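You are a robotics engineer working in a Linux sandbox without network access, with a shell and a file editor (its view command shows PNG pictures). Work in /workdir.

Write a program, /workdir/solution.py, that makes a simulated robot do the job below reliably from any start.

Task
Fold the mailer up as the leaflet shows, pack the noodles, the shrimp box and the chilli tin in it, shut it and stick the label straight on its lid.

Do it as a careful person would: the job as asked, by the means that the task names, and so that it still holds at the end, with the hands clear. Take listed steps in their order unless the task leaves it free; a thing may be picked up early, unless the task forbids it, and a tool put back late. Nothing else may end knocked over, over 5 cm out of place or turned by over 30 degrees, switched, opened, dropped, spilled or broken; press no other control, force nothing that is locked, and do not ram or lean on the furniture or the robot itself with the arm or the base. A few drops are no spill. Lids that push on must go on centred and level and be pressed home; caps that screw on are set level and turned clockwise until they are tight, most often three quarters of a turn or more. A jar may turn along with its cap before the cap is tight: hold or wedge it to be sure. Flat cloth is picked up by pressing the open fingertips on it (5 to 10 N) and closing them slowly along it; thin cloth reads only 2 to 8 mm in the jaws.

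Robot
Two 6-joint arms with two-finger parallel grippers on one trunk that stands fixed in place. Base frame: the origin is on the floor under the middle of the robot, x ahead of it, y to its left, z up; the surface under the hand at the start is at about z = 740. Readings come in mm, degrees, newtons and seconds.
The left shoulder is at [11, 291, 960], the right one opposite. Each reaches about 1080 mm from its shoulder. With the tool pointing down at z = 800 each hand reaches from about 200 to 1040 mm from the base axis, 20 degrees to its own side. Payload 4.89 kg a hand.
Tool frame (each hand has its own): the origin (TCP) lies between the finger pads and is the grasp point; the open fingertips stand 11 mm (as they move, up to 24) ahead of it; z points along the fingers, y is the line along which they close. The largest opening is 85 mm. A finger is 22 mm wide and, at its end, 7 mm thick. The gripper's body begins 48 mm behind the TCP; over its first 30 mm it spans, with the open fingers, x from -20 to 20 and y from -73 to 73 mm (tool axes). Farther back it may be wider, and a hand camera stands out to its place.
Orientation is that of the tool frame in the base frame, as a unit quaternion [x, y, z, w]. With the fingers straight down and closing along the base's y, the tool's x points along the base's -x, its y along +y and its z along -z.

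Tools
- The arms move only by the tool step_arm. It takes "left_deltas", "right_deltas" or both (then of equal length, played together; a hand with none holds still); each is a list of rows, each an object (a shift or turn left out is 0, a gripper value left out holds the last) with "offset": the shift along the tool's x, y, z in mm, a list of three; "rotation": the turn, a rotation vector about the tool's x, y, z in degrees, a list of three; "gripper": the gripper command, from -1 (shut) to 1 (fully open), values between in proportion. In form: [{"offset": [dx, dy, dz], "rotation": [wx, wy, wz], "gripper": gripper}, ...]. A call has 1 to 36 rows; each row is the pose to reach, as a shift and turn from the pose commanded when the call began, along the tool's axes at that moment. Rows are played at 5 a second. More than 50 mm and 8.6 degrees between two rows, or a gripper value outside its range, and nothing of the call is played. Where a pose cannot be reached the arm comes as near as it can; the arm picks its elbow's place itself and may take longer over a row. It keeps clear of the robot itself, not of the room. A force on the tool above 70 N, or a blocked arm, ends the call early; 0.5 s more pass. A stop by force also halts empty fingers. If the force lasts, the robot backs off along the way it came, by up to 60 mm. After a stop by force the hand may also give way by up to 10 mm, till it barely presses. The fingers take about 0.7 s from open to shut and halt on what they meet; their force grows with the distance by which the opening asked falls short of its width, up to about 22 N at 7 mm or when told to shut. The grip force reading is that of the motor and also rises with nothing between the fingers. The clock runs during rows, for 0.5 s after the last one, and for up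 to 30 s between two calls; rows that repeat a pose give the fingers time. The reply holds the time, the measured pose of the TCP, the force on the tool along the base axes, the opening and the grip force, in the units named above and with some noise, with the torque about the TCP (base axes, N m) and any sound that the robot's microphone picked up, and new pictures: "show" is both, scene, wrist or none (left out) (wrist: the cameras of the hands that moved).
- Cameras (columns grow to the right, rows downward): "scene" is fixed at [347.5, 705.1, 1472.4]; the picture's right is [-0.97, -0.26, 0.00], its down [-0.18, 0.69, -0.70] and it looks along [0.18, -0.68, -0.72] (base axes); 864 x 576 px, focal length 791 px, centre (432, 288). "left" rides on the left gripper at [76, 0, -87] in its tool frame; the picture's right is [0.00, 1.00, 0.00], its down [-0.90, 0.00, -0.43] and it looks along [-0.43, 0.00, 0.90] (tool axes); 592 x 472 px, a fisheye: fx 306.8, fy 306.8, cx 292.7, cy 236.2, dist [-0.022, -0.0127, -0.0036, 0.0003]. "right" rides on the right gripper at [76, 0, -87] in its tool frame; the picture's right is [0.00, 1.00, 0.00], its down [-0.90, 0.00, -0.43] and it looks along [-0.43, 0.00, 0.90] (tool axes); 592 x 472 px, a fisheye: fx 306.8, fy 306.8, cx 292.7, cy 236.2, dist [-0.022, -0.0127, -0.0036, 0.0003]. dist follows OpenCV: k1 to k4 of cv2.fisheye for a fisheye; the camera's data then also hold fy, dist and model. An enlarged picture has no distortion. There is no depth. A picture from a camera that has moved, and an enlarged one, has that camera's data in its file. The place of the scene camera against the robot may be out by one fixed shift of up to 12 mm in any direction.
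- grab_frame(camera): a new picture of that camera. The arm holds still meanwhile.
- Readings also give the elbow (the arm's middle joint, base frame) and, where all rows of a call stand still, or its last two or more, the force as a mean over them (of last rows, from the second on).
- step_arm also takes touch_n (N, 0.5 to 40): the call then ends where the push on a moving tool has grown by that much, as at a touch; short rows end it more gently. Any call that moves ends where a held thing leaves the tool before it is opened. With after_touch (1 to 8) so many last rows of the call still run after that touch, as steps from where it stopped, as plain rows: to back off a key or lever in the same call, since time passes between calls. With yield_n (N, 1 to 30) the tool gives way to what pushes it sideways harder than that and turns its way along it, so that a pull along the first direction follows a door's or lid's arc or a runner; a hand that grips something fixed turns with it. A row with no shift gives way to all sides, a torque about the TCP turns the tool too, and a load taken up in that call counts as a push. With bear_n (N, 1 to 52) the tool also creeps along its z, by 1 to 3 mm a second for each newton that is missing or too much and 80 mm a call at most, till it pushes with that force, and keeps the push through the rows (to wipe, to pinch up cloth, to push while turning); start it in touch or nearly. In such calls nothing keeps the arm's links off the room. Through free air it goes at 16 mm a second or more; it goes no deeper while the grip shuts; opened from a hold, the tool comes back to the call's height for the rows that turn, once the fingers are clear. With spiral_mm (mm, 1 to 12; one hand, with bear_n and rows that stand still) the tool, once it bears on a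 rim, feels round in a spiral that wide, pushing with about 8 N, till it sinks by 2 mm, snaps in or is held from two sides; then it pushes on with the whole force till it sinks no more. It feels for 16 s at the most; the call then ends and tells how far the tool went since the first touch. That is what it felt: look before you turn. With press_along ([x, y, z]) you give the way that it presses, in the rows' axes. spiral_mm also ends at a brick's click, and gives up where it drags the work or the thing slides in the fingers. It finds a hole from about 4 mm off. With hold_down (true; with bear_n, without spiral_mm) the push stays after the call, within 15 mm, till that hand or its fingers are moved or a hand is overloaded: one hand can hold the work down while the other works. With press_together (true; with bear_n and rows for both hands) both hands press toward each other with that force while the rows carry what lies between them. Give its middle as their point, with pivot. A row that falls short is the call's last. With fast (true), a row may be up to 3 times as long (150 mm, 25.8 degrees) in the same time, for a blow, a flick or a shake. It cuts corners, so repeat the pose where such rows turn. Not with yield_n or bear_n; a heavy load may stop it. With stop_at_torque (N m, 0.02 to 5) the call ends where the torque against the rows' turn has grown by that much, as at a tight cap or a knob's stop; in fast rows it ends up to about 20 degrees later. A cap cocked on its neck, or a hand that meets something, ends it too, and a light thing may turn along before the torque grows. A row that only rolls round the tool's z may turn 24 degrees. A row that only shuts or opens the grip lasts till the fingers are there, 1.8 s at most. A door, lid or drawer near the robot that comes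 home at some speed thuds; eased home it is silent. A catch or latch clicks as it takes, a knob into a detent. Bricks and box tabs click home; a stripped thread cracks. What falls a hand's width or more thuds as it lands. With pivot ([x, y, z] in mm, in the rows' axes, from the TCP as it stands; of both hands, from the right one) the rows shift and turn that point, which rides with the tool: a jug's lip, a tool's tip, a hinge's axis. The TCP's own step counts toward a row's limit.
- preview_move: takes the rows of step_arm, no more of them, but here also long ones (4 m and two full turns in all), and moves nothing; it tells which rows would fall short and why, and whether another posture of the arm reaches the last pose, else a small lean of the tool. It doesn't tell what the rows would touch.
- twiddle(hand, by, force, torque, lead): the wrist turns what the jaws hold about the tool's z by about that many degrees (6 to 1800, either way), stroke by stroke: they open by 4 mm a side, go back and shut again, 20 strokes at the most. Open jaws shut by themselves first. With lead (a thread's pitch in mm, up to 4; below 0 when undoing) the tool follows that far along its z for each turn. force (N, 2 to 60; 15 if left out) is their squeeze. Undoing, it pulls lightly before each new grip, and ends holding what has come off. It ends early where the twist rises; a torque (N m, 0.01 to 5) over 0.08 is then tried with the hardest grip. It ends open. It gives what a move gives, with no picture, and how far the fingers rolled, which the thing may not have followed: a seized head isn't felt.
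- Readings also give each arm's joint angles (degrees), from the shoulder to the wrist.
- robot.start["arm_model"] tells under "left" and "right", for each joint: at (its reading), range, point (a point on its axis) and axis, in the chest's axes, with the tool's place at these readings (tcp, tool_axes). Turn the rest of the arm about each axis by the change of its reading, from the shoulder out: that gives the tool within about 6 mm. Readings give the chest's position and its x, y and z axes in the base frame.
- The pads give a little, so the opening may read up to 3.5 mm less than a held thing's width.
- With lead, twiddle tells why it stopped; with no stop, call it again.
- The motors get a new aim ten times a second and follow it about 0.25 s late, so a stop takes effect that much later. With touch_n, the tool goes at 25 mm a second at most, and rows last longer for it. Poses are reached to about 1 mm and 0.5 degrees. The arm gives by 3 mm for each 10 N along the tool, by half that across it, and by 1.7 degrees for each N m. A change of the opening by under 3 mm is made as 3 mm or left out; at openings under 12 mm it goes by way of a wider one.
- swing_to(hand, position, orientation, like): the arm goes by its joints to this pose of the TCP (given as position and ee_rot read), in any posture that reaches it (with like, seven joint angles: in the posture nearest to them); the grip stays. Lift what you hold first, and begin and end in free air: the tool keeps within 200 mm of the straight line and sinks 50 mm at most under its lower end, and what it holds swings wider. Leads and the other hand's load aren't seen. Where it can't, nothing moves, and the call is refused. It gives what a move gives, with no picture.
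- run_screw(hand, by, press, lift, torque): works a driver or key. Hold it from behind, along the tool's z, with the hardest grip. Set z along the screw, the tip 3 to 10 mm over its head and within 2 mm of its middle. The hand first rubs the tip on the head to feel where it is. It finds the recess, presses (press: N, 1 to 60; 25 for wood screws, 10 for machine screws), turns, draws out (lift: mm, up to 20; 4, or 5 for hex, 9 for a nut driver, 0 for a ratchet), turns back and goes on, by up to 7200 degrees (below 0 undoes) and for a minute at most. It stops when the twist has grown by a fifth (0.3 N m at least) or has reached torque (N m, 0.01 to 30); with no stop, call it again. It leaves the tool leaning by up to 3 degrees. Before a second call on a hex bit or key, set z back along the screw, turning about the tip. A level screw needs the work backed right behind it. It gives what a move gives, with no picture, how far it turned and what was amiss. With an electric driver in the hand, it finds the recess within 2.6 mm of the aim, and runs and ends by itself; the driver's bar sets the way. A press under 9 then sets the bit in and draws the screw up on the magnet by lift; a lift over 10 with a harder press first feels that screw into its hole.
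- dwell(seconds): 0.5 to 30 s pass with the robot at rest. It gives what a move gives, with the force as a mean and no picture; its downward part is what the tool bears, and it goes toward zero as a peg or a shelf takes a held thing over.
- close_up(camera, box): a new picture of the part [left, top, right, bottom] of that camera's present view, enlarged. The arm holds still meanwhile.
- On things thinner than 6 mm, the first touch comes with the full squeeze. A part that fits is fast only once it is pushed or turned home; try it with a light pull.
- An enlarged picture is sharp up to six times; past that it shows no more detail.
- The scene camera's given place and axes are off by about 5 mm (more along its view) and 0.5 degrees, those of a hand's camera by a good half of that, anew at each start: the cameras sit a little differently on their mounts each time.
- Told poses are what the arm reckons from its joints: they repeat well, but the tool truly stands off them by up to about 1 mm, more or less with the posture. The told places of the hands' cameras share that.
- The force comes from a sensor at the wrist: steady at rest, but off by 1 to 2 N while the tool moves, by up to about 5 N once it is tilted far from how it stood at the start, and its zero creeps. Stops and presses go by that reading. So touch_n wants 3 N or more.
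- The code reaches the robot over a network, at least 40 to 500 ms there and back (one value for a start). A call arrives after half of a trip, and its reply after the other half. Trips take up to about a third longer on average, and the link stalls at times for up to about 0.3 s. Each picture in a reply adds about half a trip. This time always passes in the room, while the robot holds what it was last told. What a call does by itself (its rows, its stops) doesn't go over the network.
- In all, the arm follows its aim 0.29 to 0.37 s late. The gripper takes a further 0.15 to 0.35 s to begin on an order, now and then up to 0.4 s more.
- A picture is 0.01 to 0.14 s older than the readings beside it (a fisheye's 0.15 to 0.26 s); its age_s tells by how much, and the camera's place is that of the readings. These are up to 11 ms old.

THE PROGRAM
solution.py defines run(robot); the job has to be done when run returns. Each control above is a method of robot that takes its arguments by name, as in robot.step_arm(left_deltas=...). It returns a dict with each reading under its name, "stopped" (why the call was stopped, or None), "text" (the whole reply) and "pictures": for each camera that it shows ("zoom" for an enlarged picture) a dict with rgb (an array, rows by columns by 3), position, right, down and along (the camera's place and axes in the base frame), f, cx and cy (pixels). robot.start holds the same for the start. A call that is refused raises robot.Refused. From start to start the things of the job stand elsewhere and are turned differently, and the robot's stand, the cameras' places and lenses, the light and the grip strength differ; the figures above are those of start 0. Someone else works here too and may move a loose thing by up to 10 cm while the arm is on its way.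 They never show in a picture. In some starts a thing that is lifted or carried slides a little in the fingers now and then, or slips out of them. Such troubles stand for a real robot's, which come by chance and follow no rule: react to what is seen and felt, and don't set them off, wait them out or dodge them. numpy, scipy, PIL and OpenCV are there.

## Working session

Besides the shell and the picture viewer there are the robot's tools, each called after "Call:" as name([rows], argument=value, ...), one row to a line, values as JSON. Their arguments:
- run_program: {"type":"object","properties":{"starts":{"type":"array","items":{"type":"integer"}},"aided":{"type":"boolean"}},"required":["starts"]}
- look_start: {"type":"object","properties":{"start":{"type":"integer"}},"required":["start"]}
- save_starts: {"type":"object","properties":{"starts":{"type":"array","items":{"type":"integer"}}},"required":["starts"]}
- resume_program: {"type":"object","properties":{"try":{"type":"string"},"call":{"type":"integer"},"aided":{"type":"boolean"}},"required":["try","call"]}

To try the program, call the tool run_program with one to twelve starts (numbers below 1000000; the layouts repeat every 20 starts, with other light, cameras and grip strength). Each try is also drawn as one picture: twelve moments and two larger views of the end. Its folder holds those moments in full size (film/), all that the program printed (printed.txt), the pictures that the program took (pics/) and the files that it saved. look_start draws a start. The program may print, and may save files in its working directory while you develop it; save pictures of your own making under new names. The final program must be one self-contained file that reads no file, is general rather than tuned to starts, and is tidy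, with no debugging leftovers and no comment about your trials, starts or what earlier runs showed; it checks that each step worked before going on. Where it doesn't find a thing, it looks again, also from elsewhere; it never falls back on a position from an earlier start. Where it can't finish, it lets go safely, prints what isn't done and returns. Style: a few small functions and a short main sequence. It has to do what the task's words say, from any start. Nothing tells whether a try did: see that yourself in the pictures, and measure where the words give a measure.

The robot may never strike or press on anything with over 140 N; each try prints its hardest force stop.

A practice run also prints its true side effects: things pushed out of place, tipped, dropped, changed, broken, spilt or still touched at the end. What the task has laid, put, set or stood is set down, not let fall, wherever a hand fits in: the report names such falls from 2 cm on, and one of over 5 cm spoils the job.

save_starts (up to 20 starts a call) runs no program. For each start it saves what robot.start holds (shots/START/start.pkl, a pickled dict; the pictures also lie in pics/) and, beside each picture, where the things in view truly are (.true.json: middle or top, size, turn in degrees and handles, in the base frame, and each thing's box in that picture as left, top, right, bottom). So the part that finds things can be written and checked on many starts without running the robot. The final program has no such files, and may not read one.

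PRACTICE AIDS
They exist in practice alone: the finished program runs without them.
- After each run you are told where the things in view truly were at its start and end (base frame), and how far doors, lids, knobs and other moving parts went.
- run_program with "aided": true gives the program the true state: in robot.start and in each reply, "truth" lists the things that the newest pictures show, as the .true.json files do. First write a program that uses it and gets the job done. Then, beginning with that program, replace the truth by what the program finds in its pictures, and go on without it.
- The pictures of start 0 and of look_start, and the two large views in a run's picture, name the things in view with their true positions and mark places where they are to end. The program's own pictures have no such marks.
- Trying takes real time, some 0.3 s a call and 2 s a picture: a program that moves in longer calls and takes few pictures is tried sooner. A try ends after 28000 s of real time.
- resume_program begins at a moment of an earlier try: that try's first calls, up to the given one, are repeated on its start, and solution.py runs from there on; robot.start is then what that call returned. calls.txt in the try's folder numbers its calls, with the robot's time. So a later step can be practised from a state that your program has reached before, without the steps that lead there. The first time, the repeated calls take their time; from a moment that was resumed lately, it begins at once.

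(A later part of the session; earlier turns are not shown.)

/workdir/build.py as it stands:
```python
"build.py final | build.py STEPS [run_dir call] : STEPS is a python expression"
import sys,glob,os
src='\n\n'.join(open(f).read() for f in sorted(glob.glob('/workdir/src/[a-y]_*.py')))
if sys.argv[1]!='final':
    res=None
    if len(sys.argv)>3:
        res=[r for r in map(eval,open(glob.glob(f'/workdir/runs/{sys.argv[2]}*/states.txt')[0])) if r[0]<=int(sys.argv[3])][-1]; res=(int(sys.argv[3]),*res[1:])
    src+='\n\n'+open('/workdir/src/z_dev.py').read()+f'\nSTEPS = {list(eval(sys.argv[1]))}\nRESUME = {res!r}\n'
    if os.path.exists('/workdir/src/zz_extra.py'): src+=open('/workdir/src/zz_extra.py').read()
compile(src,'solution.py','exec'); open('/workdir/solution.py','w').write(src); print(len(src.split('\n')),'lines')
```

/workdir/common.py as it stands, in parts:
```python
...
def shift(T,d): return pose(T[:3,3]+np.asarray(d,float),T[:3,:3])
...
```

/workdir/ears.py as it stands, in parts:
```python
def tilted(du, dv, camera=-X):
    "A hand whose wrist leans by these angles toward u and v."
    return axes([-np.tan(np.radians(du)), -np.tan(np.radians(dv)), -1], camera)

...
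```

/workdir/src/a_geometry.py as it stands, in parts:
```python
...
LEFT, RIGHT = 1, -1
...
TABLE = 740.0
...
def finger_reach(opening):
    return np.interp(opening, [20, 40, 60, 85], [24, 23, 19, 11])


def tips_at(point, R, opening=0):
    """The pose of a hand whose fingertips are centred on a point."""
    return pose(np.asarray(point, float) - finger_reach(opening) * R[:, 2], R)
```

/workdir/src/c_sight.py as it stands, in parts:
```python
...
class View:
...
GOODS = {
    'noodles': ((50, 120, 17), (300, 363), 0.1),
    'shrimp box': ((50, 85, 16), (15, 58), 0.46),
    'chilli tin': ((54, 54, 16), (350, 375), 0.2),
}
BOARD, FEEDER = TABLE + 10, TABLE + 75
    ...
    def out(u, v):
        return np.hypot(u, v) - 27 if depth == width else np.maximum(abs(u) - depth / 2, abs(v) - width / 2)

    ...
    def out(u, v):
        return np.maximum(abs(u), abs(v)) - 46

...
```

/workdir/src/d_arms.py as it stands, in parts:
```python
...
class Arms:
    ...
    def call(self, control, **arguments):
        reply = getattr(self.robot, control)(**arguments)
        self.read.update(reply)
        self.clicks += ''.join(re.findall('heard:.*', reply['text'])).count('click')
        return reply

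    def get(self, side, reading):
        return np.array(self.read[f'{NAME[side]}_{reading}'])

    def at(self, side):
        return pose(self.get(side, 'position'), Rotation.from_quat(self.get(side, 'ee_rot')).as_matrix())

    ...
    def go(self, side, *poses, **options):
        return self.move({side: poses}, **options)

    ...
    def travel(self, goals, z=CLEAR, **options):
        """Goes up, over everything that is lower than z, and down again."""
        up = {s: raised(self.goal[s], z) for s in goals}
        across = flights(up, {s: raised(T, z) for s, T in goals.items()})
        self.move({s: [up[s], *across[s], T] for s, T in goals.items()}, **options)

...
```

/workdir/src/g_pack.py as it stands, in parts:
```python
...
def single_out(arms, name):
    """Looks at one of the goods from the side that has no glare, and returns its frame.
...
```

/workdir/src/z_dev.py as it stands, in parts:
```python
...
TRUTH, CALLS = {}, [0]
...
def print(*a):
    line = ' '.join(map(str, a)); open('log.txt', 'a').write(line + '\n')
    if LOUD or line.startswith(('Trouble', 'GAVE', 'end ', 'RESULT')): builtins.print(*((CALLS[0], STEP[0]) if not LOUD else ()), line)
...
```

View /workdir/runs/099_start84/film.png

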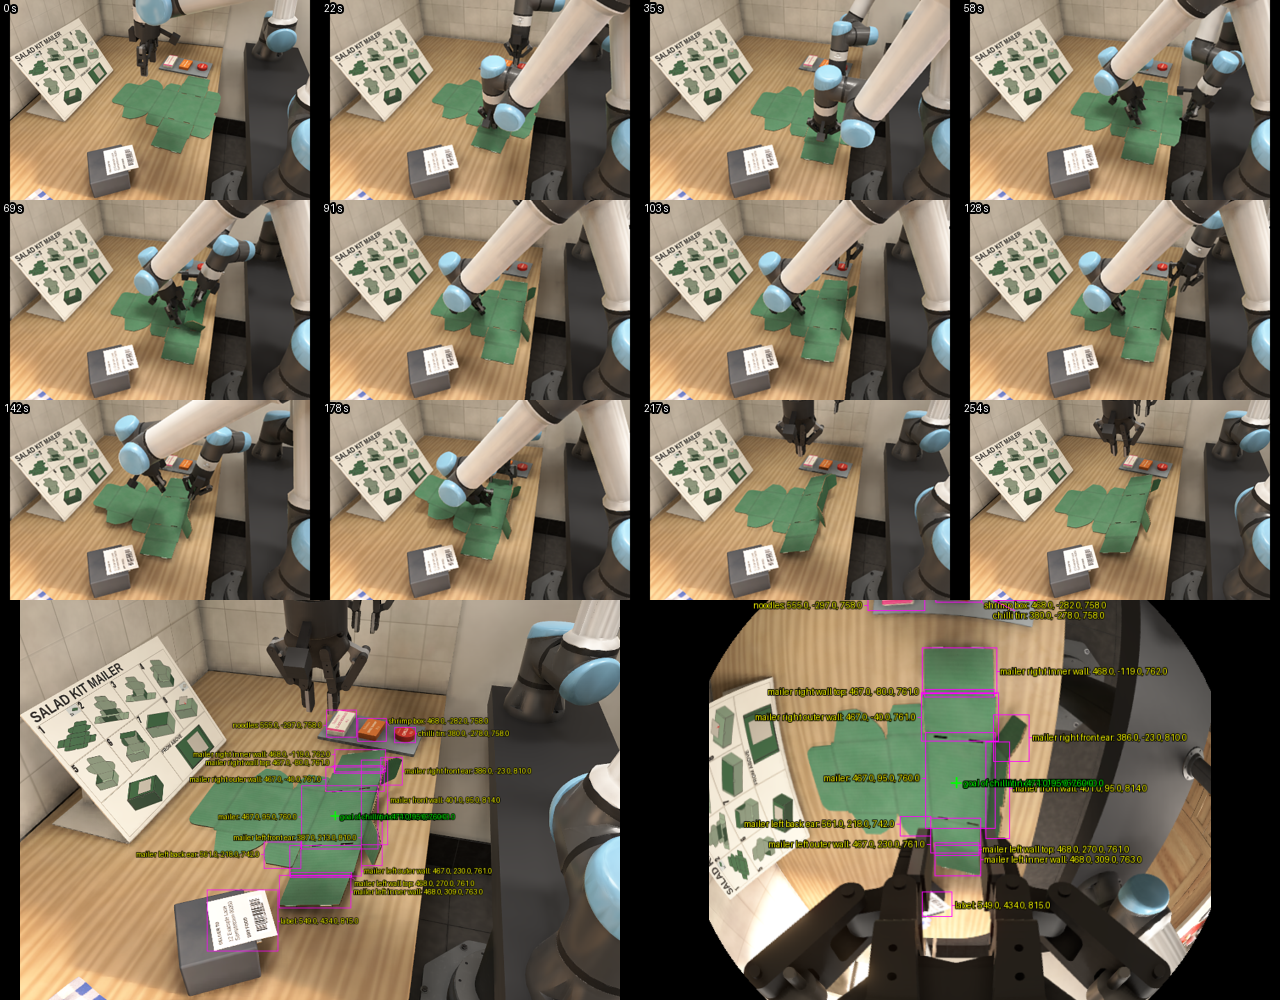

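View /workdir/runs/099_start82/film.png

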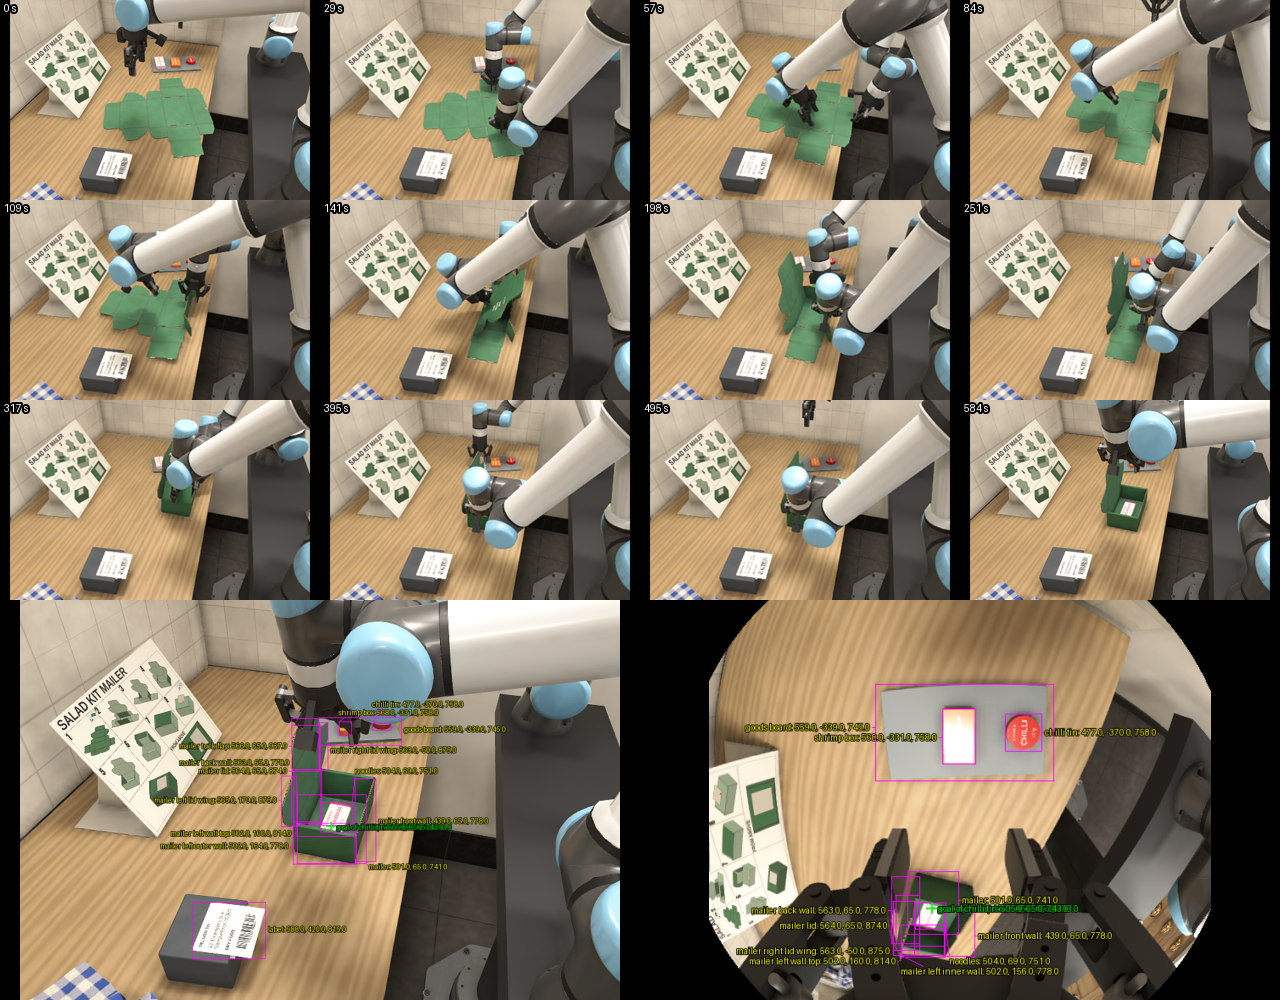

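```bash
cd /workdir && sed -n 186,200p runs/099_start82/calls.txt; sed -n 60,110p runs/099_start84/calls.txt | tr '\n' ';'; grep -l "crack" runs/*/log.txt runs/*/printed.txt 2>/dev/null; grep -c "card slipped" runs/*/log.txt | grep -v ":0"
```

```text
186 407.3 s step_arm
187 411.4 s step_arm
188 411.6 s grab_frame
189 412.2 s grab_frame
190 417.5 s step_arm
191 420.1 s step_arm
192 421.1 s step_arm
193 424.0 s step_arm
194 425.7 s step_arm
195 426.9 s step_arm
196 428.6 s step_arm
197 430.2 s step_arm
198 431.6 s step_arm
199 432.5 s step_arm
200 434.3 s step_arm
60 125.0 s step_arm;61 128.2 s step_arm;62 129.5 s step_arm;63 131.7 s step_arm;64 135.0 s step_arm;65 136.6 s step_arm;66 137.9 s step_arm;67 139.9 s step_arm;68 142.2 s step_arm;69 144.2 s step_arm;70 145.3 s step_arm;71 148.7 s step_arm;72 148.8 s grab_frame;73 149.0 s grab_frame;74 152.7 s step_arm;75 152.8 s grab_frame;76 154.2 s step_arm;77 156.6 s step_arm;78 159.1 s step_arm;79 159.2 s grab_frame;80 166.8 s step_arm;81 168.2 s step_arm;82 175.5 s step_arm;83 178.5 s step_arm;84 183.1 s dwell;85 186.8 s step_arm;86 189.7 s step_arm;87 197.3 s step_arm;88 197.4 s grab_frame;89 197.6 s grab_frame;90 216.8 s step_arm;91 216.9 s grab_frame;92 217.1 s grab_frame;93 221.2 s step_arm;94 221.3 s grab_frame;95 225.4 s step_arm;96 227.6 s step_arm;97 230.2 s step_arm;98 233.9 s step_arm;99 235.3 s step_arm;100 237.4 s step_arm;101 239.4 s step_arm;102 240.5 s step_arm;103 242.3 s step_arm;104 248.4 s step_arm;105 249.6 s step_arm;106 251.5 s step_arm;107 254.1 s step_arm;108 254.2 s grab_frame;109 254.4 s grab_frame;runs/099_start82/log.txt
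runs/073_start21/log.txt:1
runs/099_start84/log.txt:1
```

```bash
cd /workdir
grep -h "tip=" runs/08[49]*/log.txt runs/094*/log.txt runs/099*/log.txt | sed 's/.*tip=/tip=/' | tr '\n' ';'; echo; grep -A3 "card slipped" runs/073_start21/log.txt | cut -c1-200
cat > src/zz_extra.py <<'E'
def EXTRA(arms, box):
    for name in ('shrimp box', 'noodles', 'chilli tin'):
        depth, _, height = GOODS[name][0]
        thing = single_out(arms, name)
        on_board = thing @ tips_at((0, 0, 0), tilted(0, 0, -Y), 72)
        arms.travel({RIGHT: shift(on_board, 30 * Z)})
        arms.go(RIGHT, shift(on_board, (TABLE - BOARD - 3) * Z), step=4, touch_n=5)
        floor = arms.at(RIGHT)[2, 3] - on_board[2, 3]
        grip = shift(on_board, (floor + height - 10 + finger_reach(depth) - finger_reach(72)) * Z)
        arms.go(RIGHT, grip)
        for d in (-4, -2, -1, 0, 1, 2, 3, 4, 5, 6, 8):
            arms.grip(RIGHT, depth + 10, 2)
            w = arms.grip(RIGHT, depth - d, 5); heard = re.findall('heard:.*', arms.read['text'])
            f = arms.get(RIGHT, 'grasp_force')
            arms.go(RIGHT, shift(grip, 8 * Z), rest=2); TRUTH.clear(); arms.call('grab_frame', camera='right')
            print('RESULT', name, depth - d, 'w', w, 'f', f, heard, 'lifted', TRUTH.get(name, {}).get('centre'), arms.get(RIGHT, 'grip_width'), arms.get(RIGHT, 'grasp_force'), arms.get(RIGHT, 'contact_force'))
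            arms.go(RIGHT, grip)
            if heard: break
        arms.grip(RIGHT, 72)
E
python build.py '[]' 099_start82 7
```

```text
tip=11/? BW=11/? FW=85/?;tip=14/? BW=15/? FW=83/?;tip=12/? BW=12/? FW=85/?;tip=12/? BW=12/? FW=83/?;tip=15/? BW=15/? FW=82/?;tip=14/? BW=14/? FW=83/?;tip=14/? BW=15/? FW=83/?;tip=11/? BW=11/? FW=86/?;tip=12/? BW=12/? FW=84/?;tip=14/? BW=14/? FW=83/?;tip=12/? BW=12/? FW=86/?;tip=13/? BW=13/? FW=85/?;tip=14/? BW=14/? FW=82/?;tip=14/? BW=14/? FW=83/?;tip=12/? BW=12/? FW=85/?;tip=12/? BW=13/? FW=84/?;tip=15/? BW=16/? FW=84/?;tip=15/? BW=15/? FW=82/?;tip=15/? BW=15/? FW=82/?;tip=7/? BW=7/? FW=71/?;tip=11/? BW=11/? FW=70/?;tip=12/? BW=12/? FW=85/?;tip=14/? BW=15/? FW=83/?;tip=13/? BW=13/? FW=88/?;
Trouble: the card slipped from the fingers.
  see 53 [499.2  53.7   3.5] err  mf 0.001/1 0.4s
  see 55 [499.6  53.9   3.4] err  mf 0.001/1 0.2s
  see 71 [497.1  53.5   3.3] err  mf 0.000/1 0.6s tip=12/? BW=12/? FW=69/?
1441 lines
```

Call:
resume_program(try="099_start82", call=7, aided=true)

```text
start 82: the program ran to its end; ended at 286 s after 187 calls; force stops 0; side effects: none; picture: runs/100_start82/film.png
truly, at the start (base frame, mm): mailer middle [464.0, 38.0, 741.0], turned -69.0 degrees; noodles middle [641.0, -308.0, 758.0], turned -67.0 degrees; mailer inside top [468.0, 39.0, 743.0], turned -69.0 degrees; shrimp box middle [557.0, -335.0, 758.0], turned -72.0 degrees; chilli tin middle [477.0, -370.0, 758.0], turned -69.0 degrees; label middle [588.0, 420.0, 815.0], turned -83.0 degrees; goods board middle [559.0, -339.0, 745.0], turned -69.0 degrees; mailer left lid wing middle [603.0, 216.0, 741.0], turned to 0.0 degrees (shut 90.0, open 0.0); mailer left back ear middle [509.0, 187.0, 741.0], turned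 to 0.0 degrees (shut 90.0, open 0.0); mailer right inner wall middle [543.0, -161.0, 741.0], turned to 0.0 degrees (shut 90.0, open 0.0); mailer lid middle [645.0, 109.0, 741.0], turned to -0.0 degrees (shut 90.0, open 0.0); mailer back wall middle [555.0, 74.0, 741.0], turned to -0.0 degrees (shut 90.0, open 0.0); mailer right wall top middle [528.0, -125.0, 741.0], turned to 0.0 degrees (shut 90.0, open 0.0); mailer tuck flap middle [731.0, 143.0, 741.0], turned to -0.0 degrees (shut 90.0, open 0.0); mailer left outer wall middle [415.0, 164.0, 741.0], turned to 0.0 degrees (shut 90.0, open 0.0); mailer left wall top middle [400.0, 201.0, 741.0], turned to 0.0 degrees (shut 90.0, open 0.0)
truly, at the end (base frame, mm): mailer middle [464.0, 38.0, 741.0], turned -69.0 degrees; noodles middle [644.0, -308.0, 758.0], turned -68.0 degrees; mailer inside top [468.0, 39.0, 743.0], turned -69.0 degrees; shrimp box middle [560.0, -334.0, 758.0], turned -72.0 degrees; chilli tin middle [479.0, -370.0, 758.0], turned -69.0 degrees; label middle [588.0, 420.0, 815.0], turned -83.0 degrees; goods board middle [559.0, -339.0, 745.0], turned -69.0 degrees; mailer right inner wall middle [543.0, -161.0, 741.0], turned to 0.0 degrees (shut 90.0, open 0.0); mailer right wall top middle [528.0, -125.0, 741.0], turned to 0.0 degrees (shut 90.0, open 0.0); mailer right front ear middle [419.0, -112.0, 741.0], turned to -0.0 degrees (shut 90.0, open 0.0); mailer right outer wall middle [514.0, -88.0, 741.0], turned to 0.0 degrees (shut 90.0, open 0.0); mailer right back ear middle [599.0, -41.0, 741.0], turned to 0.0 degrees (shut 90.0, open 0.0); mailer left back ear middle [509.0, 187.0, 741.0], turned to 0.0 degrees (shut 90.0, open 0.0); mailer left wall top middle [400.0, 201.0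, 741.0], turned to 0.0 degrees (shut 90.0, open 0.0); mailer left outer wall middle [415.0, 164.0, 741.0], turned to 0.0 degrees (shut 90.0, open 0.0); mailer left inner wall middle [386.0, 237.0, 741.0], turned to 0.0 degrees (shut 90.0, open 0.0)
truly, parts that move: mailer left lid wing turns from 90 (shut) to 0 (open) degrees: 0 at the start, 0 to 0 on the way, 0 at the end; mailer left back ear turns from 90 (shut) to 0 (open) degrees: 0 at the start, 0 to 0 on the way, 0 at the end; mailer right inner wall turns from 90 (shut) to 0 (open) degrees: 0 at the start, 0 to 0 on the way, 0 at the end; mailer lid turns from 90 (shut) to 0 (open) degrees: -0 at the start, -0 to -0 on the way, -0 at the end; mailer back wall turns from 90 (shut) to 0 (open) degrees: -0 at the start, -0 to -0 on the way, -0 at the end; mailer right wall top turns from 90 (shut) to 0 (open) degrees: 0 at the start, 0 to 0 on the way, 0 at the end; mailer tuck flap turns from 90 (shut) to 0 (open) degrees: -0 at the start, -0 to -0 on the way, -0 at the end; mailer left outer wall turns from 90 (shut) to 0 (open) degrees: 0 at the start, 0 to 0 on the way, 0 at the end
0, -334.0, 766.0] 49.3 15.5 [ 0.5  0.3 -1. ]
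58  RESULT shrimp box 45 w 48.4 f 18.6 [] lifted [559.0, -334.0, 765.0] 48.4 18.5 [-0.1  0.4 -0.3]
63  RESULT shrimp box 44 w 47.6 f 18.4 [] lifted [559.0, -334.0, 766.0] 47.6 18.3 [ 0.6  0.2 -0.3]
68  RESULT shrimp box 42 w 46.1 f 21.8 [] lifted [560.0, -334.0, 765.0] 46.1 21.5 [0.8 0.  0. ]
80  RESULT noodles 54 w 53.9 f 0.1 [] lifted [642.0, -308.0, 758.0] 53.9 0.0 [ 0.5  0.2 -0.5]
85  RESULT noodles 52 w 51.9 f 0.0 [] lifted [643.0, -308.0, 758.0] 51.9 0.0 [ 0.6  0.1 -0.2]
90  RESULT noodles 51 w 51.3 f 0.0 [] lifted [643.0, -308.0, 758.0] 51.3 0.1 [ 0.2  0.2 -0.7]
95  RESULT noodles 50 w 49.9 f 0.0 [] lifted [644.0, -308.0, 758.0] 49.9 0.1 [ 0.2  0.  -0.2]
100  RESULT noodles 49 w 49.9 f 1.9 [] lifted [644.0, -308.0, 767.0] 49.9 1.9 [ 0.   0.3 -0.7]
105  RESULT noodles 48 w 49.9 f 17.9 [] lifted [644.0, -308.0, 767.0] 49.9 17.7 [ 0.5  0.2 -0.4]
110  RESULT noodles 47 w 49.9 f 18.1 [] lifted [644.0, -308.0, 767.0] 49.9 18.5 [-0.2  0.1 -0.2]
115  RESULT noodles 46 w 49.9 f 21.8 [] lifted [644.0, -308.0, 766.0] 49.9 21.4 [ 0.3  0.3 -0.7]
120  RESULT noodles 45 w 49.9 f 24.2 [] lifted [644.0, -308.0, 766.0] 49.9 24.1 [ 0.1  0.6 -0.7]
125  RESULT noodles 44 w 49.9 f 34.6 [] lifted [644.0, -308.0, 766.0] 49.9 34.3 [ 0.   0.7 -0.3]
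130  RESULT noodles 42 w 49.9 f 39.1 [] lifted [644.0, -308.0, 767.0] 49.9 39.2 [ 0.1  0.1 -0.5]
142  RESULT chilli tin 58 w 57.7 f 0.1 [] lifted [477.0, -370.0, 758.0] 57.7 0.1 [ 0.3  0.1 -0.1]
147  RESULT chilli tin 56 w 55.7 f 0.1 [] lifted [478.0, -370.0, 758.0] 55.7 0.0 [ 0.   0.1 -0.2]
152  RESULT chilli tin 55 w 54.8 f 0.0 [] lifted [478.0, -370.0, 758.0] 54.8 0.1 [0.4 0.2 0.1]
157  RESULT chilli tin 54 w 53.6 f 0.1 [] lifted [479.0, -370.0, 758.0] 53.9 0.1 [ 0.3  0.4 -0.3]
162  RESULT chilli tin 53 w 53.6 f 1.4 [] lifted [479.0, -370.0, 766.0] 53.6 1.2 [-0.1  0.  -0.1]
167  RESULT chilli tin 52 w 53.6 f 2.9 [] lifted [478.0, -370.0, 766.0] 53.6 2.8 [ 0.   0.5 -0.7]
172  RESULT chilli tin 51 w 53.6 f 17.6 [] lifted [478.0, -370.0, 765.0] 53.6 17.7 [0.2 0.4 0. ]
177  RESULT chilli tin 50 w 53.6 f 18.7 [] lifted [478.0, -370.0, 765.0] 53.6 17.8 [ 0.3  0.1 -0.3]
182  RESULT chilli tin 49 w 53.6 f 22.7 [] lifted [479.0, -370.0, 766.0] 53.6 22.0 [ 0.   0.4 -0.8]
187  RESULT chilli tin 48 w 53.6 f 25.9 [] lifted [479.0, -370.0, 765.0] 53.6 26.9 [ 0.3  0.4 -0.7]
192  RESULT chilli tin 46 w 53.1 f 38.7 [] lifted [479.0, -370.0, 765.0] 53.1 39.0 [ 0.3  0.4 -0.5]
194  end call 194 t 285.5
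```

```bash
cd /workdir && grep "shrimp" runs/100_start82/log.txt | cut -c1-200
```

```text
  spot 10 shrimp box [ 560.  -334.   750.    18.     0.9] [3. 1. 0.]
RESULT shrimp box 54 w 53.9 f 0.1 [] lifted [558.0, -334.0, 758.0] 54.5 0.1 [ 0.3  0.  -0.5]
RESULT shrimp box 52 w 51.9 f 0.3 [] lifted [559.0, -334.0, 758.0] 52.5 0.0 [ 0.1  0.4 -0.2]
RESULT shrimp box 51 w 51.3 f 0.0 [] lifted [559.0, -334.0, 758.0] 51.3 0.2 [ 0.2 -0.1  0. ]
RESULT shrimp box 50 w 50.5 f 0.1 [] lifted [560.0, -334.0, 758.0] 50.5 0.0 [ 0.3  0.3 -0.5]
RESULT shrimp box 49 w 49.9 f 1.7 [] lifted [559.0, -334.0, 766.0] 49.9 1.4 [ 0.2  0.1 -0.3]
RESULT shrimp box 48 w 49.6 f 5.7 [] lifted [559.0, -334.0, 766.0] 49.6 5.9 [ 0.   0.3 -0.8]
RESULT shrimp box 47 w 49.3 f 12.6 [] lifted [559.0, -334.0, 765.0] 49.3 12.8 [ 0.5 -0.1 -0.4]
RESULT shrimp box 46 w 49.3 f 15.4 [] lifted [559.0, -334.0, 766.0] 49.3 15.5 [ 0.5  0.3 -1. ]
RESULT shrimp box 45 w 48.4 f 18.6 [] lifted [559.0, -334.0, 765.0] 48.4 18.5 [-0.1  0.4 -0.3]
RESULT shrimp box 44 w 47.6 f 18.4 [] lifted [559.0, -334.0, 766.0] 47.6 18.3 [ 0.6  0.2 -0.3]
RESULT shrimp box 42 w 46.1 f 21.8 [] lifted [560.0, -334.0, 765.0] 46.1 21.5 [0.8 0.  0. ]
```

```bash
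cd /workdir && cat > src/zz_extra.py <<'E'
def EXTRA(arms, box):
    for name, ds in (('shrimp box', (2, 2.5, 3, 4, 8)), ('noodles', (3, 5)), ('chilli tin', (3, 5))):
        depth, _, height = GOODS[name][0]
        thing = single_out(arms, name)
        on_board = thing @ tips_at((0, 0, 0), tilted(0, 0, -Y), 72)
        arms.travel({RIGHT: shift(on_board, 30 * Z)})
        arms.go(RIGHT, shift(on_board, (TABLE - BOARD - 3) * Z), step=4, touch_n=5)
        floor = arms.at(RIGHT)[2, 3] - on_board[2, 3]
        grip = shift(on_board, (floor + height - 10 + finger_reach(depth) - finger_reach(72)) * Z)
        arms.go(RIGHT, grip); out = []
        for d in ds:
            w = arms.grip(RIGHT, depth - d, 3); heard = re.findall('heard:.*', arms.read['text'])
            out.append(f"{depth - d}:{w}/{arms.get(RIGHT, 'grasp_force')}{heard or ''}")
            arms.grip(RIGHT, 72)
        w = arms.grip(RIGHT, depth + 8, 3)
        print('RESULT', name, *out, 'free', w - depth - 8, arms.get(RIGHT, 'grasp_force'))
        arms.grip(RIGHT, 72)
E
python build.py '[]'
```

```text
1439 lines
```

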